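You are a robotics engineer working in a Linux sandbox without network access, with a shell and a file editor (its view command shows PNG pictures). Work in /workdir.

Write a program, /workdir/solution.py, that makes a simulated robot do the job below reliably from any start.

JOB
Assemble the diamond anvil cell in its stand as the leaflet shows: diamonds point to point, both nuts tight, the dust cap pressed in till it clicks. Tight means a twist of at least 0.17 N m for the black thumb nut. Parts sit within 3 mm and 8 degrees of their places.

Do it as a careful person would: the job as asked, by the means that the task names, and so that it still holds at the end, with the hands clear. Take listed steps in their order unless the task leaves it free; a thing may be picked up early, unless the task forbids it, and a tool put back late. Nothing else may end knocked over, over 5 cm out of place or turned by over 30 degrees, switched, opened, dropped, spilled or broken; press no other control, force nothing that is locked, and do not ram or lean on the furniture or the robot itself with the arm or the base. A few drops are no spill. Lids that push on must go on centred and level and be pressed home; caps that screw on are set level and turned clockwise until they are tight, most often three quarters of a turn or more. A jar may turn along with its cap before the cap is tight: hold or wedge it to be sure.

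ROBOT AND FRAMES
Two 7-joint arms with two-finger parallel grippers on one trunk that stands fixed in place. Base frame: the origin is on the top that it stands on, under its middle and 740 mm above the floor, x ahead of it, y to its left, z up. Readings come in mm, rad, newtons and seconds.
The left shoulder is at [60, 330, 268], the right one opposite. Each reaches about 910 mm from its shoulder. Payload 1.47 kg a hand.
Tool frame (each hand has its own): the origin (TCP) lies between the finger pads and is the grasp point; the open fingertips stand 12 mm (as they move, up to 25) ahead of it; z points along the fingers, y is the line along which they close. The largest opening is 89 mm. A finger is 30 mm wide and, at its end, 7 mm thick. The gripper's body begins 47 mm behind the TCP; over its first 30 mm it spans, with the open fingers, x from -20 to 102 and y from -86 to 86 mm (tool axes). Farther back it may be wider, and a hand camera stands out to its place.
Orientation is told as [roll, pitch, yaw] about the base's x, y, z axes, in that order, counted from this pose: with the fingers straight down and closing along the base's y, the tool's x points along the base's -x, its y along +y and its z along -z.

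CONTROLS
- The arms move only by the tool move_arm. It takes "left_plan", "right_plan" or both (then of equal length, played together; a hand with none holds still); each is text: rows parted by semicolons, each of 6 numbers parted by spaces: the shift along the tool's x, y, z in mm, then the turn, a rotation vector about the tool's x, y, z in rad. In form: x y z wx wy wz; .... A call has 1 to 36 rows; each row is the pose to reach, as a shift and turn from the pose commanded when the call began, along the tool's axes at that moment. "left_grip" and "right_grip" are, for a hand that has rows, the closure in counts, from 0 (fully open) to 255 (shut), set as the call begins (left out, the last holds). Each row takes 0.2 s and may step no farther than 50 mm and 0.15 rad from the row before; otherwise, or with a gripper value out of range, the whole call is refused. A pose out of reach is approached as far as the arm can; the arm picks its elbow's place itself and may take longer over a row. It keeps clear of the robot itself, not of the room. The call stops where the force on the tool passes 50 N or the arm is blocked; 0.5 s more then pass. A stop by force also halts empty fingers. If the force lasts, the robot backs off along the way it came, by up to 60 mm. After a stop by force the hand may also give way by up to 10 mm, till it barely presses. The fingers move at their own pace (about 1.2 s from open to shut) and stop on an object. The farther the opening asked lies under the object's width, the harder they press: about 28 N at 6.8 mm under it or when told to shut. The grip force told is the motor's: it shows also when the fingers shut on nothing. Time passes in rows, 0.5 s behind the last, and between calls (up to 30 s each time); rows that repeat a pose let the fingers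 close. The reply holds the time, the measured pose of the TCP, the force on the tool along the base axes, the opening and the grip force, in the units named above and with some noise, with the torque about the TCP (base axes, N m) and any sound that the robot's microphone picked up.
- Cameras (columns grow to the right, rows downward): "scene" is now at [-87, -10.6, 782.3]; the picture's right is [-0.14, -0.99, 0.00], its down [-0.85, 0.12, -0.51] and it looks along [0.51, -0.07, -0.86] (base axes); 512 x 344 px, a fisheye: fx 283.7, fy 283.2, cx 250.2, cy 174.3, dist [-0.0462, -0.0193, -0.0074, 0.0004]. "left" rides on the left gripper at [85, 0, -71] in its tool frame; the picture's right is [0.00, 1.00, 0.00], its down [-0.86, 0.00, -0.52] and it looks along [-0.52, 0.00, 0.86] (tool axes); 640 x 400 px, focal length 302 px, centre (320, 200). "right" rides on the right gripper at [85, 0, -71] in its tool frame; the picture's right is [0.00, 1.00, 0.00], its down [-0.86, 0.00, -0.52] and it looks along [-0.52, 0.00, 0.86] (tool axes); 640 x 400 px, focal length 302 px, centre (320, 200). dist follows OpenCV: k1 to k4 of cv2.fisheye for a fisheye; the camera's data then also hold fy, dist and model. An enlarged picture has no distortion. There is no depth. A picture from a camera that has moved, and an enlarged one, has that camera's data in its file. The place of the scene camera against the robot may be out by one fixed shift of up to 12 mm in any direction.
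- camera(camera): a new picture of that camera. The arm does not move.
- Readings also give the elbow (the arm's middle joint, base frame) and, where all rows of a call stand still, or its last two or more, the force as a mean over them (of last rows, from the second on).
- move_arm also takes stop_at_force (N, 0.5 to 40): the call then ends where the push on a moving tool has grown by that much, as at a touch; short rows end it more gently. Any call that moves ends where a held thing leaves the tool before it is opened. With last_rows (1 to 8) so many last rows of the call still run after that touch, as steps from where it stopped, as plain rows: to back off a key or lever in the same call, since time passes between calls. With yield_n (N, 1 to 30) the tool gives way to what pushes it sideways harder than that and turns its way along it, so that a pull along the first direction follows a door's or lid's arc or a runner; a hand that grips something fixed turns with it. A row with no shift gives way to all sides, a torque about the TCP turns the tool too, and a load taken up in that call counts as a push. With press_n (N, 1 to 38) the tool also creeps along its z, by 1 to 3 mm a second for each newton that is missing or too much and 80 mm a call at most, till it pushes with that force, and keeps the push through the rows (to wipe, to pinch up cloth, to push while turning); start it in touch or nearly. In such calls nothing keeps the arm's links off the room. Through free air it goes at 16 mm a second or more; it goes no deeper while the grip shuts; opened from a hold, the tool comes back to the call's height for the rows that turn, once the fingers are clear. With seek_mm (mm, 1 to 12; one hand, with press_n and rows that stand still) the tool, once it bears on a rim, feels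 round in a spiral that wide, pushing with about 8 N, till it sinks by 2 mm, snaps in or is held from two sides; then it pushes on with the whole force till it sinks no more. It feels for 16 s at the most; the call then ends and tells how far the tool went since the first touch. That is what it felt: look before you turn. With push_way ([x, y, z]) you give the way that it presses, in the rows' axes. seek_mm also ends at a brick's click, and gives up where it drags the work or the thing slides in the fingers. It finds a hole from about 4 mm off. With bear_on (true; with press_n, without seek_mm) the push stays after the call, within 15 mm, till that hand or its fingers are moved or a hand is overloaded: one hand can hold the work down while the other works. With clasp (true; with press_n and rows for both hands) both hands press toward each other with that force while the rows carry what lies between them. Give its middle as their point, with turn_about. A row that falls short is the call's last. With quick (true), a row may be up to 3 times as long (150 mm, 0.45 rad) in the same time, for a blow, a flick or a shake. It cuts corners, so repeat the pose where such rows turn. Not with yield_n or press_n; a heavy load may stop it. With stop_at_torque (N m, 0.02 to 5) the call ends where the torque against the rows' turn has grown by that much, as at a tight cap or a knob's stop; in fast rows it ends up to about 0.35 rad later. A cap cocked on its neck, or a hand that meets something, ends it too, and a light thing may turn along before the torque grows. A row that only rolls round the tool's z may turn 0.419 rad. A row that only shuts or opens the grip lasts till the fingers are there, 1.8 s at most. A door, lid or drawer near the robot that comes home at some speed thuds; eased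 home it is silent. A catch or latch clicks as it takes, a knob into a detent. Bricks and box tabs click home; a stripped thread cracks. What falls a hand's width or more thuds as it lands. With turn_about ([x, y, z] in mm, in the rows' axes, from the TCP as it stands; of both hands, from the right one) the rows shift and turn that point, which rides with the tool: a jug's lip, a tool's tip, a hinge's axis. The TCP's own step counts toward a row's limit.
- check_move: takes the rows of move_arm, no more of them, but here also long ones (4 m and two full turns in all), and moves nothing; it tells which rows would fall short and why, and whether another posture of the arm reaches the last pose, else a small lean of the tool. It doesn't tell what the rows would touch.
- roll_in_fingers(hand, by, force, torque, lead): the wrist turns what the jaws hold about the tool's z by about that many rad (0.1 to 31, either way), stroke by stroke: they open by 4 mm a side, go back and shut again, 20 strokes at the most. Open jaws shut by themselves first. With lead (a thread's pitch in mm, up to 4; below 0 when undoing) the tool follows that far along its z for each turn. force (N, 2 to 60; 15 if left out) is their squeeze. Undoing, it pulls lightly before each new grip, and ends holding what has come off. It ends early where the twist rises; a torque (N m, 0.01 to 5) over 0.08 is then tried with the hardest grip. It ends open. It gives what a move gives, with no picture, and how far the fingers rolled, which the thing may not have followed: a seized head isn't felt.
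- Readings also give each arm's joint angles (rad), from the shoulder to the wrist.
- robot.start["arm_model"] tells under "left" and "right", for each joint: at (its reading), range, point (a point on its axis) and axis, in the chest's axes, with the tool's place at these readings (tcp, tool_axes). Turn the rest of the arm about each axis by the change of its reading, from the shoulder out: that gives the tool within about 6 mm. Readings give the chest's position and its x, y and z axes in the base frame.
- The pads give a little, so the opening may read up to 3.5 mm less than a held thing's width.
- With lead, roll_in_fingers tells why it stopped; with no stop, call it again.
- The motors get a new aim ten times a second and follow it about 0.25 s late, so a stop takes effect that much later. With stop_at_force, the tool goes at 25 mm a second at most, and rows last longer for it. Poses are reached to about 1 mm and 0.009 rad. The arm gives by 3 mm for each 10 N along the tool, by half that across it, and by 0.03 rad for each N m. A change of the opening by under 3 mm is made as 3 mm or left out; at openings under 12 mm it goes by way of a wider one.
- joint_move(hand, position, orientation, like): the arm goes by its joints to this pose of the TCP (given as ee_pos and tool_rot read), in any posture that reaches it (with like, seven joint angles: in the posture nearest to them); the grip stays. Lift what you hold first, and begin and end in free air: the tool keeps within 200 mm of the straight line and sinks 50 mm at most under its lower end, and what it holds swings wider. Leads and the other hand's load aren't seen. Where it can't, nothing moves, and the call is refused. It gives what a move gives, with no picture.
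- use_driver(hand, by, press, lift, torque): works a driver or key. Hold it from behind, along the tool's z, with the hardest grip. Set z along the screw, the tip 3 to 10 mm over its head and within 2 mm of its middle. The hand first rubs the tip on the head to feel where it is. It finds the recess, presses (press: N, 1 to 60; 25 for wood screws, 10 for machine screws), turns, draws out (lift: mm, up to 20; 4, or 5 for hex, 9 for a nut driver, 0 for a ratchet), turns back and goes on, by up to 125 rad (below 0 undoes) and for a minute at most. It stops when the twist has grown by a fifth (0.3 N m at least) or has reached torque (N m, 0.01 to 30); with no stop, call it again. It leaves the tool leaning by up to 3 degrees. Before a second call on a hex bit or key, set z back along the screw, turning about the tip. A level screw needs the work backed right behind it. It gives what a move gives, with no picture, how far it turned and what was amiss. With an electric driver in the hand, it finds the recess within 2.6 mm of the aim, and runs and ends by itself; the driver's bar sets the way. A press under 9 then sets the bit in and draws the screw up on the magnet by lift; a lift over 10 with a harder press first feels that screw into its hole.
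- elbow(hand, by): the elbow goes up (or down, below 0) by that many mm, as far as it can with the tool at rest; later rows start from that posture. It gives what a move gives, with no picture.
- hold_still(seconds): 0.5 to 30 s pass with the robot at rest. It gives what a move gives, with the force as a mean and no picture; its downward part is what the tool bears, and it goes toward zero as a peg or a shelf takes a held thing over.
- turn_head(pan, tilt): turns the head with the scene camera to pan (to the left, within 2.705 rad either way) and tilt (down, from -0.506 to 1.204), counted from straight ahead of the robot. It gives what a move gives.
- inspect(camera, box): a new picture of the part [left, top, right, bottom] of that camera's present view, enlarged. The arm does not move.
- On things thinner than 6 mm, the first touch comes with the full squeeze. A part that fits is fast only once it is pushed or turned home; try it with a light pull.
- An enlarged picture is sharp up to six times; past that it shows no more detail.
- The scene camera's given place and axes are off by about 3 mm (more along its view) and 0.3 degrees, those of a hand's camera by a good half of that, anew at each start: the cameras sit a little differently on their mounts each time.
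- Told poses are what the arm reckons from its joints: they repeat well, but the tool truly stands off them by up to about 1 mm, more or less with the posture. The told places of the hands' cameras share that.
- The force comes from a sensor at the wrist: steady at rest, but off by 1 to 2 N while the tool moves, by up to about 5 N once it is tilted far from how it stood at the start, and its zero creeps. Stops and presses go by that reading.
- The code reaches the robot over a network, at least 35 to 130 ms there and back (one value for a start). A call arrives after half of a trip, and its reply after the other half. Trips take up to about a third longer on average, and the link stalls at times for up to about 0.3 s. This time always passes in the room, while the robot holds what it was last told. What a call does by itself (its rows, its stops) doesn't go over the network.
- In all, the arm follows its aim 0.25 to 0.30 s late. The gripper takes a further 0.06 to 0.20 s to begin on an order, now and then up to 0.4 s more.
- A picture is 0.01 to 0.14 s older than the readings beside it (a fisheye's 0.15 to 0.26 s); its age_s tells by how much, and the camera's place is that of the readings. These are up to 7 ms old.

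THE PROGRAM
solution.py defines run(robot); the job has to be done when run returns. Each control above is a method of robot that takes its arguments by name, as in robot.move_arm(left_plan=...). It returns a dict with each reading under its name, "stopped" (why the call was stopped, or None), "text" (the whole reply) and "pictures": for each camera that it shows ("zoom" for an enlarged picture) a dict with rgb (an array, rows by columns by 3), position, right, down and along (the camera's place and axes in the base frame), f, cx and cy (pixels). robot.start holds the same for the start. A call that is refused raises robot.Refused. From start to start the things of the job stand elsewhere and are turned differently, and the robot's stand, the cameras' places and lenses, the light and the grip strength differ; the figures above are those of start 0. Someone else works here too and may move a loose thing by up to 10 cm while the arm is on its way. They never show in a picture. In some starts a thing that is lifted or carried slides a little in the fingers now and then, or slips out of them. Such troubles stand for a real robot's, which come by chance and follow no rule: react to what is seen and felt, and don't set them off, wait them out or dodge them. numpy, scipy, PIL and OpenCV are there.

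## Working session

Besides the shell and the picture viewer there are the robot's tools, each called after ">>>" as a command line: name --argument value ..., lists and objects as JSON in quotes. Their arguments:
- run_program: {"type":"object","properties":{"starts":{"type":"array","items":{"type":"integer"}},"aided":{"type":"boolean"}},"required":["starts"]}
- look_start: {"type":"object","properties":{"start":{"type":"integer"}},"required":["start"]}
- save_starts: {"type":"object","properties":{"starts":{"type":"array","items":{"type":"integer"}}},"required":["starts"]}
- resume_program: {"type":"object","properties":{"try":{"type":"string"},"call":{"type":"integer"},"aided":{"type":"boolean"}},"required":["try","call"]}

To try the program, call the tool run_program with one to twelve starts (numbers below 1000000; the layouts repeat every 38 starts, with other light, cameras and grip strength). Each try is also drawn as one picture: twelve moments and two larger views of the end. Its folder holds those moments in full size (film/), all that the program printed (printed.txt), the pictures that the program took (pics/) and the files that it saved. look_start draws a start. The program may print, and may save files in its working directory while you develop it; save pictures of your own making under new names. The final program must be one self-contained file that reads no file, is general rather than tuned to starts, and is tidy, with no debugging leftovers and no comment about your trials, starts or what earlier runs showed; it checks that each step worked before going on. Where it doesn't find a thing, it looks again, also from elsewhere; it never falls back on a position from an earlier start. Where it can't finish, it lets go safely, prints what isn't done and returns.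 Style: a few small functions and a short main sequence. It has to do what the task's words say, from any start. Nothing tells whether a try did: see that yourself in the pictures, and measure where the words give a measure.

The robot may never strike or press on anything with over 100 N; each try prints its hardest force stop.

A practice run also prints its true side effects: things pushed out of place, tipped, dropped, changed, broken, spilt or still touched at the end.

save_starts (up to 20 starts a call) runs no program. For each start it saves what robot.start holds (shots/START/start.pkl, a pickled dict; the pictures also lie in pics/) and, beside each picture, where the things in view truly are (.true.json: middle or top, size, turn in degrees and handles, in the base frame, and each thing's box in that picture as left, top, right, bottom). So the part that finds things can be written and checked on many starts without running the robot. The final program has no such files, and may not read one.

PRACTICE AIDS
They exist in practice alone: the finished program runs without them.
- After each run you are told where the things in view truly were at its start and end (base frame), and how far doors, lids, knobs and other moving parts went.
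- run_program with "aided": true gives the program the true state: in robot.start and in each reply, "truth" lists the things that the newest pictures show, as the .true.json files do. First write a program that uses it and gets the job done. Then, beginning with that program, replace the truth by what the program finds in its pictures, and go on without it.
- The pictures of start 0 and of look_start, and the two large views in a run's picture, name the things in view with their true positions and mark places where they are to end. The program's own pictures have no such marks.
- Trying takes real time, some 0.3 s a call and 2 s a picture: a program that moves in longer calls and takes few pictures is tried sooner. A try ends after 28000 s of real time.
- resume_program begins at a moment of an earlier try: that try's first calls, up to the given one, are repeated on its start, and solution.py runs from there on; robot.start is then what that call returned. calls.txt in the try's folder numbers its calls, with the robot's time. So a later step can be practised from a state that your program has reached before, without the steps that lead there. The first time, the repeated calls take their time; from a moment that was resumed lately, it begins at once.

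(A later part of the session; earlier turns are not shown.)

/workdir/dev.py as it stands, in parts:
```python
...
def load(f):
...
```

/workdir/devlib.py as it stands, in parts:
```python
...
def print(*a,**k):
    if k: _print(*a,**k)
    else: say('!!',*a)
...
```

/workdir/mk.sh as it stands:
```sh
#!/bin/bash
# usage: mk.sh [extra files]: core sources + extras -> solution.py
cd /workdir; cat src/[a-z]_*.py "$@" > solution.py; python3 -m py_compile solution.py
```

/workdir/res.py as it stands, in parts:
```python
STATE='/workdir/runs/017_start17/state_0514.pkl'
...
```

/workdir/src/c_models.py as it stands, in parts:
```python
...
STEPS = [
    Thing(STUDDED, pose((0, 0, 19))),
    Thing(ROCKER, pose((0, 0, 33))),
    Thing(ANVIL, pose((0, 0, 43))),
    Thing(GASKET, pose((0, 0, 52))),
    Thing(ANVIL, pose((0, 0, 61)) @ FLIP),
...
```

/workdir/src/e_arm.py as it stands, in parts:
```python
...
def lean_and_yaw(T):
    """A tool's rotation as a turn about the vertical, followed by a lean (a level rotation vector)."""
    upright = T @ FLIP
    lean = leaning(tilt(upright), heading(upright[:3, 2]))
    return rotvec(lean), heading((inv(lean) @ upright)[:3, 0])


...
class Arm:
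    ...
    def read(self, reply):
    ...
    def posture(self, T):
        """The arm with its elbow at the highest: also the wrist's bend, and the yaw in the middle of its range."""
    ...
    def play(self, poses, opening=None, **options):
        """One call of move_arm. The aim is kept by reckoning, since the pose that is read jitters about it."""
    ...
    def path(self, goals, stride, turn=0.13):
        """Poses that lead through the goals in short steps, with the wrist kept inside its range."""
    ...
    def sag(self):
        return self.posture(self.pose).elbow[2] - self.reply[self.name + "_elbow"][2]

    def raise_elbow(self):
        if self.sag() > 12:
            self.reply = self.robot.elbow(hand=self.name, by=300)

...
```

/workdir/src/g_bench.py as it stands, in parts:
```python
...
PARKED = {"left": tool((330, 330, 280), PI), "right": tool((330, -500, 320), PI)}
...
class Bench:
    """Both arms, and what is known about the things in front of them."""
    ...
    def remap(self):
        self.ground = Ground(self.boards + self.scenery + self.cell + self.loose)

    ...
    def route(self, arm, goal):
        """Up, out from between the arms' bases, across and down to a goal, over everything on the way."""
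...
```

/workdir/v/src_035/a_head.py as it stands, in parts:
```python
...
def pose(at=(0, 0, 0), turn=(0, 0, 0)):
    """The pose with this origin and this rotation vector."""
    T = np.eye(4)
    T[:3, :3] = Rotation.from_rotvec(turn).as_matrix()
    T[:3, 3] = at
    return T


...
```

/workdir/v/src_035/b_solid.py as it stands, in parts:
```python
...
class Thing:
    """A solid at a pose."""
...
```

>>> run_program --starts '[22,59,62,39,40,43,45,46,49,55,64,65]' --aided true

```text
start 22: the program ran to its end; ended at 1510 s after 693 calls; force stops 0; side effects: none; picture: runs/036_start22/film.png
truly, at the start (base frame, mm): blue loading stand middle [317.0, -41.0, 13.0], turned -167.0 degrees; studded platen middle [251.0, 216.0, 43.0], turned 0.0 degrees; drilled platen middle [322.0, 99.0, 14.0], turned -120.0 degrees; diamond anvil middle [356.0, -228.0, 18.0], turned 92.0 degrees; copper gasket ring middle [264.0, -262.0, 15.0], turned -71.0 degrees; guide pin middle [410.0, -178.0, 38.0], turned 92.0 degrees; blue spring stack middle [381.0, -138.0, 5.0], turned 9.0 degrees; guide pin middle [411.0, -226.0, 38.0], turned 92.0 degrees; blue spring stack middle [346.0, -278.0, 13.0], turned 94.0 degrees; black thumb nut middle [413.0, -274.0, 16.0], turned 92.0 degrees; black thumb nut middle [438.0, -140.0, 9.0], turned 47.0 degrees; anvil board middle [348.0, -252.0, 11.0], turned -88.0 degrees; sponge middle [577.0, -571.0, 126.0]; lint-free cloth middle [383.0, -574.0, 111.0], its own corners [[480.0, -636.0, 111.0], [445.0, -482.0, 112.0], [291.0, -514.0, 113.0], [326.0, -668.0, 111.0]], 100% lying open; platen board middle [344.0, 141.0, 4.0], turned -85.0 degrees; anvil cell leaflet middle [621.0, -20.0, 133.0], turned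 -89.0 degrees
truly, at the end (base frame, mm): blue loading stand middle [317.0, -41.0, 13.0], turned -167.0 degrees; brass rocker middle [318.0, -40.0, 33.0], turned -109.0 degrees; studded platen middle [318.0, -40.0, 57.0], turned -167.0 degrees; drilled platen middle [318.0, -40.0, 71.0], turned 13.0 degrees; diamond anvil middle [318.0, -40.0, 60.0], turned 88.0 degrees; guide pin middle [330.0, -20.0, 52.0], turned 59.0 degrees; blue spring stack middle [351.0, -32.0, 82.0], turned -46.0 degrees; guide pin middle [305.0, -60.0, 52.0], turned 89.0 degrees; blue spring stack middle [284.0, -47.0, 82.0], turned 56.0 degrees; black thumb nut middle [351.0, -33.0, 94.0], turned 81.0 degrees; black thumb nut middle [285.0, -47.0, 94.0], turned 36.0 degrees; red dust cap middle [318.0, -40.0, 81.0], turned -52.0 degrees; lint-free cloth middle [383.0, -574.0, 111.0], its own corners [[480.0, -636.0, 111.0], [445.0, -482.0, 112.0], [291.0, -514.0, 113.0], [326.0, -668.0, 111.0]], 100% lying open; blue lab t-shirt middle [519.0, 366.0, 48.0], its own corners (two of the hem, then the upper outer ends) [[509.0, 460.0, 8.0], [539.0, 356.0, 6.0], [388.0, 443.0, 16.0], [577.0, 437.0, 5.0]], the middle of its top edge [490.0, 254.0, 8.0], 12% lying open; laundry basket middle [497.0, 357.0, 45.0], turned -178.0 degrees; sponge middle [577.0, -571.0, 126.0]

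start 59: the program ran to its end; ended at 1489 s after 670 calls; force stops 0; side effects: none; picture: runs/036_start59/film.png
truly, at the start (base frame, mm): blue loading stand middle [280.0, -86.0, 13.0], turned -115.0 degrees; studded platen middle [352.0, 62.0, 46.0], turned 174.0 degrees; drilled platen middle [243.0, 121.0, 14.0], turned 112.0 degrees; diamond anvil middle [307.0, -278.0, 18.0], turned 86.0 degrees; copper gasket ring middle [241.0, -278.0, 15.0], turned 94.0 degrees; guide pin middle [367.0, -235.0, 38.0], turned 86.0 degrees; blue spring stack middle [397.0, -285.0, 13.0], turned -66.0 degrees; guide pin middle [363.0, -283.0, 38.0], turned 86.0 degrees; blue spring stack middle [300.0, -374.0, 13.0], turned 86.0 degrees; black thumb nut middle [359.0, -331.0, 16.0], turned 86.0 degrees; black thumb nut middle [406.0, -355.0, 8.0], turned -173.0 degrees; anvil cell leaflet middle [574.0, -110.0, 133.0], turned -100.0 degrees; lint-free cloth middle [298.0, -626.0, 111.0], its own corners [[388.0, -697.0, 111.0], [370.0, -541.0, 112.0], [213.0, -557.0, 113.0], [232.0, -713.0, 111.0]], 100% lying open; sponge middle [491.0, -643.0, 126.0]; platen board middle [319.0, 93.0, 4.0], turned -88.0 degrees; sponge middle [601.0, -651.0, 126.0]
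truly, at the end (base frame, mm): blue loading stand middle [280.0, -86.0, 13.0], turned -115.0 degrees; studded platen middle [280.0, -85.0, 57.0], turned 66.0 degrees; drilled platen middle [281.0, -85.0, 71.0], turned 64.0 degrees; guide pin middle [272.0, -63.0, 52.0], turned 109.0 degrees; blue spring stack middle [295.0, -54.0, 82.0], turned 178.0 degrees; guide pin middle [288.0, -107.0, 52.0], turned 139.0 degrees; blue spring stack middle [266.0, -117.0, 82.0], turned 120.0 degrees; black thumb nut middle [294.0, -54.0, 94.0], turned 89.0 degrees; black thumb nut middle [266.0, -116.0, 94.0], turned -128.0 degrees; red dust cap middle [281.0, -85.0, 81.0], turned 78.0 degrees; lint-free cloth middle [298.0, -626.0, 111.0], its own corners [[388.0, -697.0, 111.0], [370.0, -541.0, 112.0], [213.0, -557.0, 113.0], [232.0, -713.0, 111.0]], 100% lying open; sponge middle [491.0, -643.0, 126.0]; blue lab t-shirt middle [532.0, 295.0, 48.0], its own corners (two of the hem, then the upper outer ends) [[531.0, 389.0, 8.0], [550.0, 283.0, 6.0], [409.0, 385.0, 16.0], [597.0, 359.0, 5.0]], the middle of its top edge [491.0, 187.0, 8.0], 12% lying open; laundry basket middle [509.0, 289.0, 45.0], turned 176.0 degrees; platen board middle [319.0, 93.0, 4.0], turned -88.0 degrees; sponge middle [601.0, -651.0, 126.0]

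start 62: the program ran to its end; ended at 1502 s after 680 calls; force stops 0; side effects: none; picture: runs/036_start62/film.png
truly, at the start (base frame, mm): blue loading stand middle [240.0, -169.0, 13.0], turned 176.0 degrees; brass rocker middle [166.0, -266.0, 11.0], turned -98.0 degrees; studded platen middle [341.0, -42.0, 46.0], turned -177.0 degrees; drilled platen middle [180.0, 84.0, 6.0], turned -117.0 degrees; diamond anvil middle [282.0, -342.0, 18.0], turned 86.0 degrees; copper gasket ring middle [167.0, -314.0, 12.0], turned 34.0 degrees; guide pin middle [341.0, -298.0, 38.0], turned 86.0 degrees; guide pin middle [337.0, -346.0, 38.0], turned 86.0 degrees; blue spring stack middle [305.0, -286.0, 13.0], turned 94.0 degrees; black thumb nut middle [372.0, -467.0, 11.0], turned 40.0 degrees; black thumb nut middle [369.0, -357.0, 16.0], turned -92.0 degrees; sponge middle [468.0, -705.0, 126.0]; lint-free cloth middle [275.0, -689.0, 111.0], its own corners [[366.0, -760.0, 111.0], [346.0, -604.0, 112.0], [190.0, -621.0, 113.0], [210.0, -777.0, 111.0]], 100% lying open; anvil cell leaflet middle [545.0, -191.0, 133.0], turned -92.0 degrees; platen board middle [304.0, -16.0, 4.0], turned -91.0 degrees; sponge middle [578.0, -712.0, 126.0]
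truly, at the end (base frame, mm): blue loading stand middle [240.0, -169.0, 13.0], turned 176.0 degrees; brass rocker middle [241.0, -168.0, 33.0], turned 27.0 degrees; studded platen middle [240.0, -168.0, 57.0], turned 176.0 degrees; drilled platen middle [241.0, -168.0, 71.0], turned -5.0 degrees; copper gasket ring middle [241.0, -168.0, 52.0], turned 0.0 degrees; guide pin middle [258.0, -153.0, 52.0], turned -165.0 degrees; blue spring stack middle [207.0, -165.0, 82.0], turned 51.0 degrees; guide pin middle [223.0, -184.0, 52.0], turned 98.0 degrees; blue spring stack middle [275.0, -171.0, 82.0], turned 40.0 degrees; black thumb nut middle [207.0, -166.0, 94.0], turned 4.0 degrees; black thumb nut middle [274.0, -171.0, 94.0], turned -43.0 degrees; red dust cap middle [241.0, -168.0, 81.0], turned 27.0 degrees; lint-free cloth middle [275.0, -689.0, 111.0], its own corners [[366.0, -760.0, 111.0], [346.0, -604.0, 112.0], [190.0, -621.0, 113.0], [210.0, -777.0, 111.0]], 100% lying open; blue lab t-shirt middle [502.0, 234.0, 48.0], its own corners (two of the hem, then the upper outer ends) [[501.0, 328.0, 8.0], [521.0, 222.0, 6.0], [379.0, 322.0, 16.0], [567.0, 298.0, 5.0]], the middle of its top edge [462.0, 125.0, 8.0], 12% lying open; laundry basket middle [479.0, 227.0, 45.0], turned 176.0 degrees; sponge middle [468.0, -705.0, 126.0]

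start 39: the program ran to its end; ended at 1768 s after 844 calls; force stops 0; side effects: none; picture: runs/036_start39/film.png
truly, at the start (base frame, mm): blue loading stand middle [344.0, 4.0, 13.0], turned -6.0 degrees; brass rocker middle [244.0, -205.0, 14.0], turned 43.0 degrees; diamond anvil middle [326.0, -166.0, 16.0], turned 90.0 degrees; studded platen middle [377.0, 152.0, 46.0], turned 90.0 degrees; drilled platen middle [208.0, 127.0, 12.0], turned -99.0 degrees; diamond anvil middle [326.0, -214.0, 18.0], turned 90.0 degrees; copper gasket ring middle [207.0, -127.0, 7.0], turned 134.0 degrees; guide pin middle [382.0, -166.0, 38.0], turned 90.0 degrees; guide pin middle [382.0, -214.0, 38.0], turned 90.0 degrees; blue spring stack middle [428.0, -231.0, 7.0], turned -94.0 degrees; black thumb nut middle [382.0, -262.0, 16.0], turned 90.0 degrees; black thumb nut middle [406.0, -107.0, 8.0], turned -166.0 degrees; sponge middle [538.0, -563.0, 126.0]; lint-free cloth middle [344.0, -561.0, 111.0], its own corners [[439.0, -625.0, 111.0], [409.0, -471.0, 112.0], [254.0, -499.0, 113.0], [284.0, -653.0, 111.0]], 100% lying open; anvil board middle [318.0, -238.0, 11.0], turned -90.0 degrees; sponge middle [648.0, -563.0, 126.0]
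truly, at the end (base frame, mm): blue loading stand middle [344.0, 4.0, 13.0], turned -6.0 degrees; studded platen middle [344.0, 5.0, 57.0], turned 174.0 degrees; drilled platen middle [344.0, 5.0, 71.0], turned -7.0 degrees; diamond anvil middle [344.0, 5.0, 60.0], turned 54.0 degrees; guide pin middle [362.0, 19.0, 52.0], turned -180.0 degrees; blue spring stack middle [310.0, 9.0, 82.0], turned 92.0 degrees; guide pin middle [326.0, -10.0, 52.0], turned -170.0 degrees; blue spring stack middle [378.0, 1.0, 82.0], turned 166.0 degrees; black thumb nut middle [378.0, 1.0, 94.0], turned 77.0 degrees; black thumb nut middle [310.0, 8.0, 94.0], turned 14.0 degrees; red dust cap middle [344.0, 5.0, 81.0], turned 49.0 degrees; lint-free cloth middle [344.0, -561.0, 111.0], its own corners [[439.0, -625.0, 111.0], [409.0, -471.0, 112.0], [254.0, -499.0, 113.0], [284.0, -653.0, 111.0]], 100% lying open; sponge middle [538.0, -563.0, 126.0]; blue lab t-shirt middle [507.0, 375.0, 48.0], its own corners (two of the hem, then the upper outer ends) [[499.0, 469.0, 8.0], [526.0, 364.0, 6.0], [377.0, 455.0, 16.0], [567.0, 444.0, 5.0]], the middle of its top edge [474.0, 264.0, 8.0], 12% lying open; laundry basket middle [484.0, 367.0, 45.0], turned 180.0 degrees; platen board middle [319.0, 152.0, 4.0], turned -90.0 degrees

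start 40: the program ran to its end; ended at 1075 s after 508 calls; force stops 0; side effects: none; picture: runs/036_start40/film.png
truly, at the start (base frame, mm): blue loading stand middle [203.0, -51.0, 13.0], turned 19.0 degrees; studded platen middle [275.0, 156.0, 46.0], turned -88.0 degrees; drilled platen middle [177.0, 176.0, 12.0], turned 41.0 degrees; copper gasket ring middle [156.0, -210.0, 15.0], turned 3.0 degrees; blue spring stack middle [363.0, -294.0, 5.0], turned 154.0 degrees; guide pin middle [312.0, -241.0, 38.0], turned 84.0 degrees; black thumb nut middle [349.0, -369.0, 8.0], turned -84.0 degrees; black thumb nut middle [281.0, -338.0, 16.0], turned 98.0 degrees; sponge middle [433.0, -604.0, 126.0]; lint-free cloth middle [241.0, -583.0, 111.0], its own corners [[329.0, -656.0, 111.0], [314.0, -499.0, 112.0], [157.0, -512.0, 113.0], [172.0, -668.0, 111.0]], 100% lying open; anvil cell leaflet middle [520.0, -81.0, 133.0], turned -89.0 degrees; sponge middle [543.0, -614.0, 126.0]; lint-free cloth middle [221.0, -781.0, 111.0], its own corners [[300.0, -865.0, 114.0], [304.0, -707.0, 111.0], [147.0, -701.0, 112.0], [143.0, -858.0, 111.0]], 100% lying open; service report middle [463.0, -808.0, 110.0], its own corners [[359.0, -732.0, 110.0], [358.0, -880.0, 110.0], [568.0, -883.0, 110.0], [569.0, -735.0, 111.0]], 100% lying open; platen board middle [293.0, 118.0, 4.0], turned -94.0 degrees; anvil board middle [246.0, -259.0, 11.0], turned -96.0 degrees
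truly, at the end (base frame, mm): blue loading stand middle [203.0, -51.0, 13.0], turned 19.0 degrees; brass rocker middle [73.0, -91.0, 6.0], turned 25.0 degrees; diamond anvil middle [240.0, -171.0, 16.0], turned 84.0 degrees; studded platen middle [203.0, -51.0, 57.0], turned 20.0 degrees; drilled platen middle [177.0, 176.0, 12.0], turned 41.0 degrees; copper gasket ring middle [156.0, -210.0, 15.0], turned 3.0 degrees; guide pin middle [317.0, -193.0, 38.0], turned 84.0 degrees; blue spring stack middle [363.0, -294.0, 5.0], turned 154.0 degrees; guide pin middle [312.0, -241.0, 38.0], turned 84.0 degrees; blue spring stack middle [236.0, -356.0, 13.0], turned 62.0 degrees; black thumb nut middle [349.0, -369.0, 8.0], turned -84.0 degrees; black thumb nut middle [281.0, -338.0, 16.0], turned 98.0 degrees; anvil board middle [246.0, -259.0, 11.0], turned -96.0 degrees; blue lab t-shirt middle [493.0, 333.0, 48.0], its own corners (two of the hem, then the upper outer ends) [[495.0, 428.0, 8.0], [511.0, 321.0, 6.0], [372.0, 426.0, 16.0], [560.0, 396.0, 5.0]], the middle of its top edge [450.0, 226.0, 8.0], 12% lying open; laundry basket middle [470.0, 327.0, 45.0], turned 174.0 degrees; lint-free cloth middle [241.0, -583.0, 111.0], its own corners [[329.0, -656.0, 111.0], [314.0, -499.0, 112.0], [157.0, -512.0, 113.0], [172.0, -668.0, 111.0]], 100% lying open

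start 43: the program ran to its end; ended at 1387 s after 620 calls; force stops 0; side effects: none; picture: runs/036_start43/film.png
truly, at the start (base frame, mm): blue loading stand middle [326.0, -126.0, 13.0], turned -130.0 degrees; diamond anvil middle [294.0, -257.0, 16.0], turned 87.0 degrees; studded platen middle [366.0, 75.0, 46.0], turned -166.0 degrees; drilled platen middle [220.0, 55.0, 14.0], turned 27.0 degrees; diamond anvil middle [291.0, -305.0, 18.0], turned 87.0 degrees; copper gasket ring middle [300.0, -343.0, 15.0], turned -32.0 degrees; guide pin middle [350.0, -260.0, 38.0], turned 87.0 degrees; blue spring stack middle [389.0, -316.0, 9.0], turned 92.0 degrees; guide pin middle [347.0, -308.0, 38.0], turned 87.0 degrees; black thumb nut middle [386.0, -409.0, 9.0], turned 130.0 degrees; black thumb nut middle [400.0, -360.0, 12.0], turned 90.0 degrees; sponge middle [483.0, -665.0, 126.0]; lint-free cloth middle [290.0, -652.0, 111.0], its own corners [[381.0, -722.0, 111.0], [359.0, -566.0, 112.0], [203.0, -585.0, 113.0], [225.0, -741.0, 111.0]], 100% lying open; anvil cell leaflet middle [541.0, -136.0, 133.0], turned -92.0 degrees; sponge middle [593.0, -671.0, 126.0]; platen board middle [301.0, 60.0, 4.0], turned -94.0 degrees
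truly, at the end (base frame, mm): blue loading stand middle [326.0, -126.0, 13.0], turned -130.0 degrees; brass rocker middle [327.0, -126.0, 33.0], turned -59.0 degrees; studded platen middle [327.0, -126.0, 57.0], turned 50.0 degrees; drilled platen middle [326.0, -126.0, 71.0], turned -131.0 degrees; guide pin middle [325.0, -103.0, 52.0], turned 96.0 degrees; blue spring stack middle [349.0, -100.0, 82.0], turned -37.0 degrees; guide pin middle [329.0, -149.0, 52.0], turned 102.0 degrees; blue spring stack middle [304.0, -152.0, 82.0], turned -53.0 degrees; black thumb nut middle [348.0, -100.0, 94.0], turned 55.0 degrees; black thumb nut middle [305.0, -152.0, 94.0], turned -24.0 degrees; red dust cap middle [326.0, -126.0, 81.0], turned 85.0 degrees; lint-free cloth middle [290.0, -652.0, 111.0], its own corners [[381.0, -722.0, 111.0], [359.0, -566.0, 112.0], [203.0, -585.0, 113.0], [225.0, -741.0, 111.0]], 100% lying open; blue lab t-shirt middle [503.0, 274.0, 48.0], its own corners (two of the hem, then the upper outer ends) [[500.0, 368.0, 8.0], [521.0, 262.0, 6.0], [378.0, 361.0, 16.0], [567.0, 339.0, 5.0]], the middle of its top edge [464.0, 165.0, 8.0], 12% lying open; sponge middle [483.0, -665.0, 126.0]; laundry basket middle [480.0, 267.0, 45.0], turned 177.0 degrees; anvil board middle [282.0, -328.0, 11.0], turned -93.0 degrees

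start 45: the program ran to its end; ended at 1253 s after 564 calls; force stops 0; side effects: none; picture: runs/036_start45/film.png
truly, at the start (base frame, mm): blue loading stand middle [335.0, -44.0, 13.0], turned -16.0 degrees; brass rocker middle [233.0, -223.0, 14.0], turned -2.0 degrees; studded platen middle [381.0, 83.0, 46.0], turned 166.0 degrees; drilled platen middle [272.0, 159.0, 14.0], turned -147.0 degrees; diamond anvil middle [340.0, -228.0, 18.0], turned 88.0 degrees; copper gasket ring middle [229.0, -164.0, 13.0], turned 45.0 degrees; guide pin middle [398.0, -181.0, 38.0], turned 88.0 degrees; blue spring stack middle [409.0, -158.0, 13.0], turned 175.0 degrees; guide pin middle [396.0, -229.0, 38.0], turned 88.0 degrees; black thumb nut middle [368.0, -301.0, 16.0], turned -14.0 degrees; black thumb nut middle [439.0, -330.0, 9.0], turned -65.0 degrees; anvil cell leaflet middle [567.0, -61.0, 133.0], turned -95.0 degrees; lint-free cloth middle [348.0, -575.0, 111.0], its own corners [[441.0, -642.0, 111.0], [415.0, -487.0, 112.0], [260.0, -510.0, 113.0], [286.0, -665.0, 111.0]], 100% lying open; sponge middle [542.0, -583.0, 126.0]; platen board middle [326.0, 147.0, 4.0], turned -92.0 degrees; sponge middle [652.0, -586.0, 126.0]
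truly, at the end (base frame, mm): blue loading stand middle [335.0, -44.0, 13.0], turned -16.0 degrees; studded platen middle [336.0, -44.0, 57.0], turned 164.0 degrees; drilled platen middle [336.0, -45.0, 71.0], turned -17.0 degrees; guide pin middle [356.0, -33.0, 52.0], turned -179.0 degrees; blue spring stack middle [368.0, -54.0, 82.0], turned -134.0 degrees; guide pin middle [315.0, -56.0, 52.0], turned 178.0 degrees; blue spring stack middle [303.0, -34.0, 82.0], turned -81.0 degrees; black thumb nut middle [368.0, -54.0, 94.0], turned -8.0 degrees; black thumb nut middle [303.0, -35.0, 94.0], turned -111.0 degrees; red dust cap middle [336.0, -45.0, 81.0], turned -94.0 degrees; lint-free cloth middle [348.0, -575.0, 111.0], its own corners [[441.0, -642.0, 111.0], [415.0, -487.0, 112.0], [260.0, -510.0, 113.0], [286.0, -665.0, 111.0]], 100% lying open; sponge middle [542.0, -583.0, 126.0]; blue lab t-shirt middle [537.0, 356.0, 48.0], its own corners (two of the hem, then the upper outer ends) [[532.0, 450.0, 8.0], [556.0, 345.0, 6.0], [410.0, 440.0, 16.0], [599.0, 424.0, 5.0]], the middle of its top edge [501.0, 246.0, 8.0], 12% lying open; laundry basket middle [514.0, 349.0, 45.0], turned 178.0 degrees; platen board middle [326.0, 147.0, 4.0], turned -92.0 degrees; lint-free cloth middle [343.0, -775.0, 111.0], its own corners [[427.0, -852.0, 114.0], [420.0, -695.0, 111.0], [263.0, -699.0, 112.0], [270.0, -857.0, 111.0]], 100% lying open

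start 46: the program ran to its end; ended at 1662 s after 949 calls; force stops 0; side effects: none; picture: runs/036_start46/film.png
truly, at the start (base frame, mm): blue loading stand middle [307.0, -45.0, 13.0], turned -176.0 degrees; diamond anvil middle [287.0, -167.0, 8.0], turned 173.0 degrees; studded platen middle [366.0, 147.0, 46.0], turned 147.0 degrees; drilled platen middle [212.0, 129.0, 14.0], turned -150.0 degrees; diamond anvil middle [279.0, -254.0, 18.0], turned 84.0 degrees; copper gasket ring middle [188.0, -213.0, 15.0], turned 64.0 degrees; guide pin middle [339.0, -212.0, 38.0], turned 84.0 degrees; blue spring stack middle [366.0, -388.0, 7.0], turned -115.0 degrees; guide pin middle [335.0, -260.0, 38.0], turned 84.0 degrees; blue spring stack middle [319.0, -171.0, 5.0], turned -161.0 degrees; black thumb nut middle [351.0, -296.0, 16.0], turned 82.0 degrees; black thumb nut middle [325.0, -355.0, 16.0], turned 84.0 degrees; anvil cell leaflet middle [537.0, -116.0, 133.0], turned -88.0 degrees; sponge middle [455.0, -622.0, 126.0]; lint-free cloth middle [263.0, -601.0, 111.0], its own corners [[351.0, -674.0, 111.0], [336.0, -518.0, 112.0], [179.0, -530.0, 113.0], [194.0, -687.0, 111.0]], 100% lying open; sponge middle [565.0, -633.0, 126.0]
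truly, at the end (base frame, mm): blue loading stand middle [307.0, -45.0, 13.0], turned -176.0 degrees; brass rocker middle [284.0, 89.0, 14.0], turned 129.0 degrees; diamond anvil middle [287.0, -167.0, 8.0], turned 173.0 degrees; studded platen middle [320.0, -36.0, 61.0], turned -13.0 degrees; drilled platen middle [212.0, 129.0, 14.0], turned -150.0 degrees; diamond anvil middle [279.0, -254.0, 18.0], turned 84.0 degrees; copper gasket ring middle [188.0, -213.0, 15.0], turned 64.0 degrees; guide pin middle [339.0, -212.0, 38.0], turned 84.0 degrees; blue spring stack middle [366.0, -388.0, 7.0], turned -115.0 degrees; guide pin middle [335.0, -260.0, 38.0], turned 84.0 degrees; blue spring stack middle [319.0, -171.0, 5.0], turned -161.0 degrees; black thumb nut middle [351.0, -296.0, 16.0], turned 82.0 degrees; black thumb nut middle [325.0, -355.0, 16.0], turned 84.0 degrees; red dust cap middle [189.0, -390.0, 9.0], turned 174.0 degrees; lint-free cloth middle [263.0, -601.0, 111.0], its own corners [[351.0, -674.0, 111.0], [336.0, -518.0, 112.0], [179.0, -530.0, 113.0], [194.0, -687.0, 111.0]], 100% lying open; sponge middle [455.0, -622.0, 126.0]

start 49: the program ran to its end; ended at 1323 s after 608 calls; force stops 0; side effects: none; picture: runs/036_start49/film.png
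truly, at the start (base frame, mm): blue loading stand middle [303.0, -53.0, 13.0], turned 83.0 degrees; brass rocker middle [143.0, -156.0, 6.0], turned -127.0 degrees; studded platen middle [313.0, 135.0, 46.0], turned 109.0 degrees; drilled platen middle [166.0, 151.0, 14.0], turned 147.0 degrees; copper gasket ring middle [236.0, -279.0, 15.0], turned 36.0 degrees; guide pin middle [318.0, -187.0, 38.0], turned 92.0 degrees; blue spring stack middle [371.0, -371.0, 5.0], turned 177.0 degrees; guide pin middle [319.0, -235.0, 38.0], turned 92.0 degrees; blue spring stack middle [313.0, -326.0, 13.0], turned 148.0 degrees; black thumb nut middle [365.0, -323.0, 12.0], turned 83.0 degrees; black thumb nut middle [364.0, -273.0, 11.0], turned -160.0 degrees; anvil cell leaflet middle [508.0, -22.0, 133.0], turned -96.0 degrees; sponge middle [486.0, -579.0, 126.0]; lint-free cloth middle [293.0, -584.0, 111.0], its own corners [[390.0, -644.0, 111.0], [354.0, -491.0, 112.0], [201.0, -524.0, 113.0], [236.0, -677.0, 111.0]], 100% lying open; sponge middle [596.0, -576.0, 126.0]; anvil board middle [256.0, -261.0, 11.0], turned -88.0 degrees
truly, at the end (base frame, mm): blue loading stand middle [303.0, -53.0, 13.0], turned 83.0 degrees; studded platen middle [303.0, -52.0, 57.0], turned 84.0 degrees; drilled platen middle [303.0, -52.0, 71.0], turned 83.0 degrees; guide pin middle [288.0, -34.0, 52.0], turned 123.0 degrees; blue spring stack middle [298.0, -86.0, 82.0], turned 113.0 degrees; guide pin middle [317.0, -70.0, 52.0], turned 117.0 degrees; blue spring stack middle [307.0, -18.0, 82.0], turned -158.0 degrees; black thumb nut middle [299.0, -86.0, 94.0], turned 99.0 degrees; black thumb nut middle [307.0, -19.0, 94.0], turned -87.0 degrees; red dust cap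 middle [303.0, -52.0, 81.0], turned 97.0 degrees; lint-free cloth middle [293.0, -584.0, 111.0], its own corners [[390.0, -644.0, 111.0], [354.0, -491.0, 112.0], [201.0, -524.0, 113.0], [236.0, -677.0, 111.0]], 100% lying open; blue lab t-shirt middle [424.0, 358.0, 48.0], its own corners (two of the hem, then the upper outer ends) [[413.0, 451.0, 8.0], [444.0, 348.0, 6.0], [292.0, 433.0, 16.0], [482.0, 429.0, 5.0]], the middle of its top edge [395.0, 246.0, 8.0], 12% lying open; sponge middle [486.0, -579.0, 126.0]; laundry basket middle [402.0, 349.0, 45.0], turned -178.0 degrees; sponge middle [596.0, -576.0, 126.0]; platen board middle [241.0, 136.0, 4.0], turned -93.0 degrees

start 55: the program ran to its end; ended at 2032 s after 978 calls; force stops 0; side effects: none; picture: runs/036_start55/film.png
truly, at the start (base frame, mm): blue loading stand middle [374.0, -76.0, 13.0], turned -75.0 degrees; diamond anvil middle [337.0, -160.0, 8.0], turned 175.0 degrees; studded platen middle [386.0, 89.0, 46.0], turned 140.0 degrees; drilled platen middle [226.0, 173.0, 11.0], turned -76.0 degrees; diamond anvil middle [323.0, -257.0, 18.0], turned 86.0 degrees; copper gasket ring middle [263.0, -249.0, 15.0], turned 40.0 degrees; guide pin middle [382.0, -213.0, 38.0], turned 86.0 degrees; blue spring stack middle [421.0, -319.0, 7.0], turned -95.0 degrees; guide pin middle [379.0, -261.0, 38.0], turned 86.0 degrees; blue spring stack middle [428.0, -228.0, 5.0], turned 122.0 degrees; black thumb nut middle [376.0, -309.0, 16.0], turned 86.0 degrees; black thumb nut middle [389.0, -393.0, 11.0], turned -156.0 degrees; anvil cell leaflet middle [575.0, -45.0, 133.0], turned -92.0 degrees; anvil board middle [313.0, -280.0, 11.0], turned -94.0 degrees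; lint-free cloth middle [318.0, -605.0, 111.0], its own corners [[408.0, -675.0, 111.0], [388.0, -519.0, 112.0], [232.0, -536.0, 113.0], [252.0, -692.0, 111.0]], 100% lying open; sponge middle [511.0, -620.0, 126.0]
truly, at the end (base frame, mm): blue loading stand middle [376.0, -75.0, 13.0], turned -77.0 degrees; studded platen middle [376.0, -75.0, 57.0], turned 103.0 degrees; drilled platen middle [377.0, -74.0, 71.0], turned -77.0 degrees; guide pin middle [396.0, -87.0, 52.0], turned 118.0 degrees; blue spring stack middle [369.0, -41.0, 82.0], turned 152.0 degrees; guide pin middle [357.0, -62.0, 52.0], turned 118.0 degrees; blue spring stack middle [384.0, -108.0, 82.0], turned -16.0 degrees; black thumb nut middle [384.0, -108.0, 94.0], turned 63.0 degrees; black thumb nut middle [368.0, -42.0, 94.0], turned -126.0 degrees; red dust cap middle [377.0, -74.0, 81.0], turned -62.0 degrees; lint-free cloth middle [318.0, -605.0, 111.0], its own corners [[408.0, -675.0, 111.0], [388.0, -519.0, 112.0], [232.0, -536.0, 113.0], [252.0, -692.0, 111.0]], 100% lying open; sponge middle [511.0, -620.0, 126.0]; blue lab t-shirt middle [543.0, 318.0, 48.0], its own corners (two of the hem, then the upper outer ends) [[541.0, 413.0, 8.0], [561.0, 307.0, 6.0], [419.0, 407.0, 16.0], [607.0, 383.0, 5.0]], the middle of its top edge [503.0, 210.0, 8.0], 12% lying open; laundry basket middle [520.0, 312.0, 45.0], turned 176.0 degrees; platen board middle [340.0, 109.0, 4.0], turned -94.0 degrees; lint-free cloth middle [304.0, -804.0, 111.0], its own corners [[385.0, -885.0, 114.0], [385.0, -727.0, 111.0], [227.0, -726.0, 112.0], [228.0, -883.0, 111.0]], 100% lying open

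start 64: the program ran to its end; ended at 1412 s after 658 calls; force stops 0; side effects: none; picture: runs/036_start64/film.png
truly, at the start (base frame, mm): blue loading stand middle [328.0, -122.0, 13.0], turned 26.0 degrees; diamond anvil middle [318.0, -275.0, 16.0], turned 90.0 degrees; studded platen middle [242.0, 128.0, 44.0], turned -150.0 degrees; drilled platen middle [204.0, 14.0, 13.0], turned 163.0 degrees; diamond anvil middle [318.0, -323.0, 18.0], turned 90.0 degrees; guide pin middle [374.0, -275.0, 38.0], turned 90.0 degrees; blue spring stack middle [401.0, -269.0, 13.0], turned -59.0 degrees; guide pin middle [374.0, -323.0, 38.0], turned 90.0 degrees; blue spring stack middle [422.0, -397.0, 5.0], turned 119.0 degrees; black thumb nut middle [348.0, -426.0, 16.0], turned 57.0 degrees; black thumb nut middle [426.0, -440.0, 8.0], turned 139.0 degrees; lint-free cloth middle [336.0, -671.0, 111.0], its own corners [[430.0, -735.0, 111.0], [400.0, -580.0, 112.0], [246.0, -608.0, 113.0], [276.0, -762.0, 111.0]], 100% lying open; anvil cell leaflet middle [582.0, -93.0, 133.0], turned -85.0 degrees; sponge middle [529.0, -673.0, 126.0]; platen board middle [311.0, 43.0, 4.0], turned -90.0 degrees; anvil board middle [310.0, -347.0, 11.0], turned -90.0 degrees
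truly, at the end (base frame, mm): blue loading stand middle [328.0, -122.0, 13.0], turned 26.0 degrees; studded platen middle [329.0, -122.0, 57.0], turned -154.0 degrees; drilled platen middle [329.0, -122.0, 71.0], turned 25.0 degrees; guide pin middle [337.0, -100.0, 52.0], turned 78.0 degrees; blue spring stack middle [360.0, -107.0, 82.0], turned -81.0 degrees; guide pin middle [321.0, -144.0, 52.0], turned 79.0 degrees; blue spring stack middle [297.0, -136.0, 82.0], turned 85.0 degrees; black thumb nut middle [359.0, -107.0, 94.0], turned 80.0 degrees; black thumb nut middle [298.0, -136.0, 94.0], turned -172.0 degrees; red dust cap middle [329.0, -122.0, 81.0], turned -121.0 degrees; lint-free cloth middle [336.0, -671.0, 111.0], its own corners [[430.0, -735.0, 111.0], [400.0, -580.0, 112.0], [246.0, -608.0, 113.0], [276.0, -762.0, 111.0]], 100% lying open; blue lab t-shirt middle [499.0, 265.0, 48.0], its own corners (two of the hem, then the upper outer ends) [[491.0, 360.0, 8.0], [518.0, 255.0, 6.0], [370.0, 346.0, 16.0], [559.0, 335.0, 5.0]], the middle of its top edge [466.0, 155.0, 8.0], 12% lying open; laundry basket middle [477.0, 257.0, 45.0], turned 180.0 degrees; sponge middle [529.0, -673.0, 126.0]; anvil board middle [310.0, -347.0, 11.0], turned -90.0 degrees; platen board middle [311.0, 43.0, 4.0], turned -90.0 degrees

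start 65: the program ran to its end; ended at 1412 s after 630 calls; force stops 0; side effects: none; picture: runs/036_start65/film.png
truly, at the start (base frame, mm): blue loading stand middle [373.0, -41.0, 13.0], turned 13.0 degrees; brass rocker middle [225.0, -263.0, 11.0], turned 72.0 degrees; diamond anvil middle [300.0, -205.0, 16.0], turned 108.0 degrees; studded platen middle [390.0, 137.0, 46.0], turned 90.0 degrees; drilled platen middle [223.0, 61.0, 12.0], turned 74.0 degrees; diamond anvil middle [339.0, -229.0, 18.0], turned 90.0 degrees; copper gasket ring middle [255.0, -166.0, 15.0], turned -45.0 degrees; guide pin middle [395.0, -182.0, 38.0], turned 90.0 degrees; blue spring stack middle [438.0, -351.0, 5.0], turned -93.0 degrees; guide pin middle [395.0, -230.0, 38.0], turned 90.0 degrees; blue spring stack middle [355.0, -264.0, 13.0], turned 69.0 degrees; black thumb nut middle [325.0, -366.0, 8.0], turned -16.0 degrees; black thumb nut middle [450.0, -279.0, 12.0], turned -84.0 degrees; anvil board middle [330.0, -253.0, 11.0], turned -90.0 degrees; anvil cell leaflet middle [573.0, 5.0, 133.0], turned -90.0 degrees; lint-free cloth middle [355.0, -577.0, 111.0], its own corners [[450.0, -641.0, 111.0], [420.0, -487.0, 112.0], [265.0, -514.0, 113.0], [295.0, -668.0, 111.0]], 100% lying open
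truly, at the end (base frame, mm): blue loading stand middle [373.0, -41.0, 13.0], turned 13.0 degrees; brass rocker middle [373.0, -41.0, 33.0], turned 142.0 degrees; studded platen middle [373.0, -41.0, 57.0], turned -167.0 degrees; drilled platen middle [373.0, -40.0, 71.0], turned -168.0 degrees; guide pin middle [386.0, -21.0, 52.0], turned -152.0 degrees; blue spring stack middle [340.0, -48.0, 82.0], turned 30.0 degrees; guide pin middle [360.0, -61.0, 52.0], turned 58.0 degrees; blue spring stack middle [407.0, -33.0, 82.0], turned 19.0 degrees; black thumb nut middle [407.0, -33.0, 94.0], turned -72.0 degrees; black thumb nut middle [340.0, -48.0, 94.0], turned 53.0 degrees; red dust cap middle [373.0, -40.0, 81.0], turned -111.0 degrees; lint-free cloth middle [355.0, -577.0, 111.0], its own corners [[450.0, -641.0, 111.0], [420.0, -487.0, 112.0], [265.0, -514.0, 113.0], [295.0, -668.0, 111.0]], 100% lying open; blue lab t-shirt middle [521.0, 359.0, 48.0], its own corners (two of the hem, then the upper outer ends) [[513.0, 453.0, 8.0], [540.0, 349.0, 6.0], [392.0, 440.0, 16.0], [581.0, 428.0, 5.0]], the middle of its top edge [488.0, 248.0, 8.0], 12% lying open; sponge middle [549.0, -579.0, 126.0]; laundry basket middle [498.0, 351.0, 45.0], turned 180.0 degrees; platen board middle [332.0, 137.0, 4.0], turned -90.0 degrees
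```

```bash
cd /workdir; cp -r src v/src_036; ./sm 036 | cut -c1-110; grep '!!' runs/036_*/log.txt | grep -v 'Not done' | sed 's/runs.036_start//; s/.log.txt:!!//; s/stopped in row.*: the/the/' | cut -c1-90 | uniq -c
```

```text
036_start22: 2 2 2 2 2 2 2 2 2 2 2 6 2 2 1 1  | 0 undone | end t 1509.9 real 2307 cpu 186
036_start39: 2 2 2 2 2 2 2 2 3 3 2 4 2 7 1 1  | 0 undone | end t 1768.3 real 2505 cpu 220
036_start40: 2 1 40  | 16 undone | end t 1074.9 real 1225 cpu 85
036_start43: 2 2 2 2 2 2 2 2 2 2 2 3 2 3 1 1  | 0 undone | end t 1386.9 real 2113 cpu 157
036_start45: 2 2 2 2 2 2 2 2 2 2 2 2 2 2 1 1  | 0 undone | end t 1252.9 real 1977 cpu 153
036_start46: 2 21 1  | 15 undone | end t 1661.6 real 2119 cpu 224
036_start49: 2 2 2 2 2 2 2 2 2 2 3 3 2 2 1 1  | 0 undone | end t 1323.4 real 2064 cpu 160
036_start55: 3 2 4 1 1 2 2 2 2 1 1 1 1 2 2 3 2 5 2 4 1 1  | 0 undone | end t 2032.1 real 2937 cpu 245
036_start59: 2 4 3 2 2 2 2 2 2 2 2 2 2 3 1 1  | 0 undone | end t 1488.9 real 2220 cpu 162
036_start62: 2 3 2 2 2 2 2 2 2 2 2 3 2 3 1 1  | 0 undone | end t 1502.4 real 2236 cpu 181
036_start64: 2 2 1 1 1 1 2 2 2 2 2 2 2 2 2 2 2 2 1 1  | 0 undone | end t 1412.0 real 2111 cpu 170
036_start65: 2 3 2 2 2 2 2 2 2 2 2 3 2 2 1 1  | 0 undone | end t 1411.6 real 2202 cpu 167
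      1 22 thumb nut: the right arm the held thing left the tool; the commanded pose is now the me
      1 22 thumb nut: it is not in sight
      1 39 spring stack: the right arm the held thing left the tool; the commanded pose is now the
      1 39 thumb nut: it is not in sight
      2 39 dust cap: the right arm the held thing left the tool; the commanded pose is now the mea
      1 40 brass rocker: the fingers did not close on it
      1 40 brass rocker: the right arm the arm was blocked (forearm on something outside); the com
     78 40 brass rocker: the right arm fell short
      1 46 brass rocker: it is not in sight
      1 46 brass rocker: it has moved in the fingers
     18 46 brass rocker: the stand is not where it was
      1 55 studded platen: the left arm the held thing left the tool; the commanded pose is now th
      1 55 copper gasket: the right arm the held thing left the tool; the commanded pose is now th
      1 55 drilled platen: it does not go into its seat
      2 55 thumb nut: the right arm the held thing left the tool; the commanded pose is now the me
      1 55 thumb nut: the fingers did not close on it
      1 62 dust cap: the fingers did not close on it
      1 64 diamond anvil: the right arm the held thing left the tool; the commanded pose is now th
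      1 64 diamond anvil: the fingers did not close on it
      1 65 brass rocker: the fingers did not close on it
```

```bash
cd /workdir && W=230 ./ev 036_start40 'step 1 ROCKER' 26; echo; W=170 ./ev 036_start46 'step 1 ROCKER' 36 | grep -v 'None$'
```

```text
== step 1 ROCKER call 177
 ex k19 [ 149.9 -149.9 11. ] -> ROCKER [ 149.7 -149.9 10.6] t37 h173 err [-0.3 0.1 -0.4] true t37
 take_hold right cost 1.1 [ 134.5 -148. 30.9] lean [ -4.5 -36.7] yaw 173 hold phi 0 at [ 0. 0. 25.5] w22 direct True 1s
 #191 {'sf': 5} [134.3, -148.0, 30.6]  w 27.6 
!! brass rocker: the fingers did not close on it
-- survey ROCKER call 194
 #196  [283.0, -252.9, 142.6]  w 6.0 {'stopped in row 6 (right hand): the arm was blocked (forearm on something outside)', 'the right forearm leant on something, up to 46 N': ''}
!! brass rocker: the right arm stopped in row 6 (right hand): the arm was blocked (forearm on something outside)
-- survey ROCKER call 196
 #198  [329.5, -499.9, 319.5]  w 6.0 {'the right forearm leant on something, up to 6 N': ''}
 #200  [284.5, -263.2, 141.6]  w 6.0 {'stopped in row 9 (right hand): the arm was blocked (forearm on something outside)', 'the right forearm leant on something, up to 99 N': ''}
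!! brass rocker: the right arm fell short
-- survey ROCKER call 200
 #202  [329.7, -500.5, 319.8]  w 6.0 {'the right forearm leant on something, up to 14 N': ''}
 #204  [286.6, -268.5, 142.7]  w 6.0 {'stopped in row 9 (right hand): the arm was blocked (forearm on something outside)', 'the right forearm leant on something, up to 93 N': ''}
!! brass rocker: the right arm fell short
-- survey ROCKER call 204
 #206  [331.0, -500.0, 319.9]  w 6.0 {'the right forearm leant on something, up to 15 N': ''}
 #208  [286.6, -273.8, 143.4]  w 6.0 {'stopped in row 9 (right hand): the arm was blocked (forearm on something outside)', 'the right forearm leant on something, up to 92 N': ''}
!! brass rocker: the right arm fell short
-- survey ROCKER call 208
 #210  [329.4, -499.7, 320.4]  w 6.0 {'the right forearm leant on something, up to 8 N': ''}
 #212  [287.5, -280.4, 144.6]  w 6.0 {'stopped in row 9 (right hand): the arm was blocked (forearm on something outside)', 'the right forearm leant on something, up to 100 N': ''}
!! brass rocker: the right arm fell short
-- survey ROCKER call 212
 #214  [329.4, -500.6, 319.7]  w 6.0 {'the right forearm leant on something, up to 11 N': ''}

== step 1 ROCKER call 169
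 ex k19 [ 158.9 -283.5 9.5] -> ROCKER [ 158.7 -283.5 9.6] t29 h174 err [-0.3 -0.5 -0.4] true t29
 take_hold right cost 9.3 [ 151.7 -276.1 36.8] lean [-29.4 8.1] yaw -149 hold phi 45 at [12.7 0. 26.2] w22 direct True 2s
 #180 {'sf': 5} [151.7, -275.8, 37.1]  w 28.1 
 insert right cost 7.2 [307.6 -35.5 60.7] lean [-45.1 -3. ] yaw -86 0s
 insert right cost 5.5 [235.9 -89.2 120. ] lean [-0. -0.] yaw -86 0s
 in hand k20 [ 0.3 0.4 -0.4] [ 0.1 0.1 -0.1] err [-0.1 0.3 -0.6] true t45 ROCKER:58/0.84
 stand k21 [-0.6 0.6 0. ] -0.01
 insert right cost 7.2 [306.5 -35.4 60.7] lean [-45.1 -3.1] yaw -86 0s
 #194 {'sf': 4} [306.4, -35.1, 60.5]  w 21.4 {'touch'}
== step 1 ROCKER call 196
!! brass rocker: it is not in sight
-- survey ROCKER call 204
look round k23
 ex k25 [322 -34 38] -> ROCKER [322.4 -34.6 37.3] t5 h-151 err [0.4 0.4 0.3] true t5
== step 1 ROCKER call 231
 ex k26 [322.4 -34.6 37.3] -> ROCKER [322.6 -34.7 37.4] t4 h-154 err [0.6 0.3 0.4] true t5
 take_hold right cost 1.8 [322.6 -34.7 62.9] lean [0. 0.] yaw 161 hold phi 0 at [ 0. 0. 25.5] w22 direct True 1s
 #241 {'sf': 5} [322.4, -34.7, 63.2]  w 28.1 
 #243 {'sf': 4} [322.3, -34.6, 87.9]  w 21.8 
 insert right cost 0.4 [307.7 -45.2 58.9] lean [-0. 0.1] yaw -176 0s
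 insert right cost 3.5 [264.2 27.2 120. ] lean [0. 0.] yaw -176 0s
 in hand k27 [0. 0. 0.] [-0. -0. -0.] err [0.9 0.2 0.2] true t5 ROCKER:23/0.48x
!! brass rocker: it has moved in the fingers
-- survey ROCKER call 247
 set_down right cost -0.2 [283.9 89.8 39.9] lean [-0. 0.] yaw -120 2s
 #251 {'sf': 4} [284.3, 89.7, 45.3]  w 21.8 
 #252 {'sf': 3} [283.2, 90.0, 40.5]  w 21.8 {'touch'}
look round k28
== step 1 ROCKER call 268
 ex k29 [283.3 90.1 14.6] -> ROCKER [284.3 89.9 14. ] t0 h1 err [ 1.3 -0.1 0. ] true t0
 take_hold left cost 0.4 [284.3 89.9 39.5] lean [0. 0.] yaw 128 hold phi 0 at [ 0. 0. 25.5] w22 direct True 1s
 #279 {'sf': 5} [284.2, 89.9, 39.1]  w 27.7 
 insert left cost 0.6 [308.1 -45.2 58.3] lean [0.1 0. ] yaw -176 0s
```

```bash
cd /workdir && cat res.py | head -30; sed -n 184,200p runs/036_start40/calls.txt | tr '\n' ';'; grep -o 'up to [0-9]* N' runs/036_start40/log.txt | sort -k3 -n | tail -1; grep -c leant runs/0[23]*/log.txt | grep -v ':0'; ls runs/036_start40/state_01*; cat > x40.py <<'E'

import pickle
def run(robot):
    a=Arm.__new__(Arm); a.robot=robot; a.name='right'; a.side=-1; a.shoulder=np.array([60,-330,268]); a.load=None; a.heard_click=False; a.way_back=[]; a.read(robot.start)
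    np.set_printoptions(precision=0,suppress=True)
    def st(tag): print(tag,a.pose[:3,3],np.degrees(lean_and_yaw(a.pose)[0][:2]),'elb',np.array(a.reply['right_elbow']),'model',a.posture(a.pose).elbow,'q',[round(q,1) for q in a.reply['right_joint angles']],(a.reply['stopped'] or '')[:30])
    st('start')
    d=pickle.load(open('/workdir/runs/036_start40/state_0194.pkl','rb')) if 0 else STATE
    b=Bench.__new__(Bench); U=lambda l:[Thing(globals()[n],np.array(T)) for n,T in l]
    b.boards,b.scenery,b.loose,b.done,b.stand,b.lost=U(d['boards']),U(d['scenery']),U(d['loose']),STEPS[:1],np.array(d['stand']),True; b.remap()
    P=a.path(b.route(a,PARKED['right']),40)
    a.raise_elbow(); st('raised')
    for T in P[:12]:
        a.play([T]); st('row')
        if a.sag()>200: break
    a.raise_elbow(); st('raised')
E
python3 - <<'E'
import pickle
d=pickle.load(open('/workdir/runs/036_start40/state_0194.pkl','rb'))
S={k:[(n,T.tolist()) for n,T in d[k]] for k in ('boards','scenery','loose')}; S['stand']=d['stand'].tolist()
open('x40s.py','w').write('\nSTATE=%r\n'%S)
E
./mk.sh x40s.py x40.py | cut -c1-50
```

```text
STATE='/workdir/runs/017_start17/state_0514.pkl'
@around(Bench,'__init__')
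def _(old,bench,robot):
    r=robot.camera(camera='left'); r['pictures'].update(robot.camera(camera='right')['pictures']); robot.start={**robot.hold_still(seconds=0.5),'pictures':r['pictures']}
    old(bench,robot); d=pickle.load(open(STATE,'rb')); un=lambda l:[Thing(G[n],T) for n,T in l]
    bench.boards,bench.scenery,bench.loose,bench.done,bench.stand=un(d['boards']),un(d['scenery']),un(d['loose']),STEPS[:d['done']],d['stand']
    for a,(m,w) in zip(bench.arms,d['arms']): a.mount,a.white=m,w
    bench.surveys=1; bench.remap()
FIRST=[1]
@around(G,'survey')
def _(old,bench):
    if FIRST: FIRST.clear()
    else: old(bench)
184 334.4 s inspect;185 337.2 s move_arm;186 338.4 s check_move;187 340.2 s move_arm;188 343.1 s move_arm;189 344.9 s move_arm;190 345.7 s move_arm;191 347.9 s move_arm;192 349.1 s move_arm;193 350.4 s move_arm;194 352.0 s move_arm;195 353.8 s move_arm;196 355.5 s move_arm;197 356.4 s elbow;198 359.0 s move_arm;199 361.0 s elbow;200 364.4 s move_arm;up to 100 N
runs/024_start11/log.txt:2
runs/036_start40/log.txt:32
runs/036_start40/state_0146.pkl
runs/036_start40/state_0169.pkl
runs/036_start40/state_0177.pkl
runs/036_start40/state_0194.pkl
runs/036_start40/state_0196.pkl
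```

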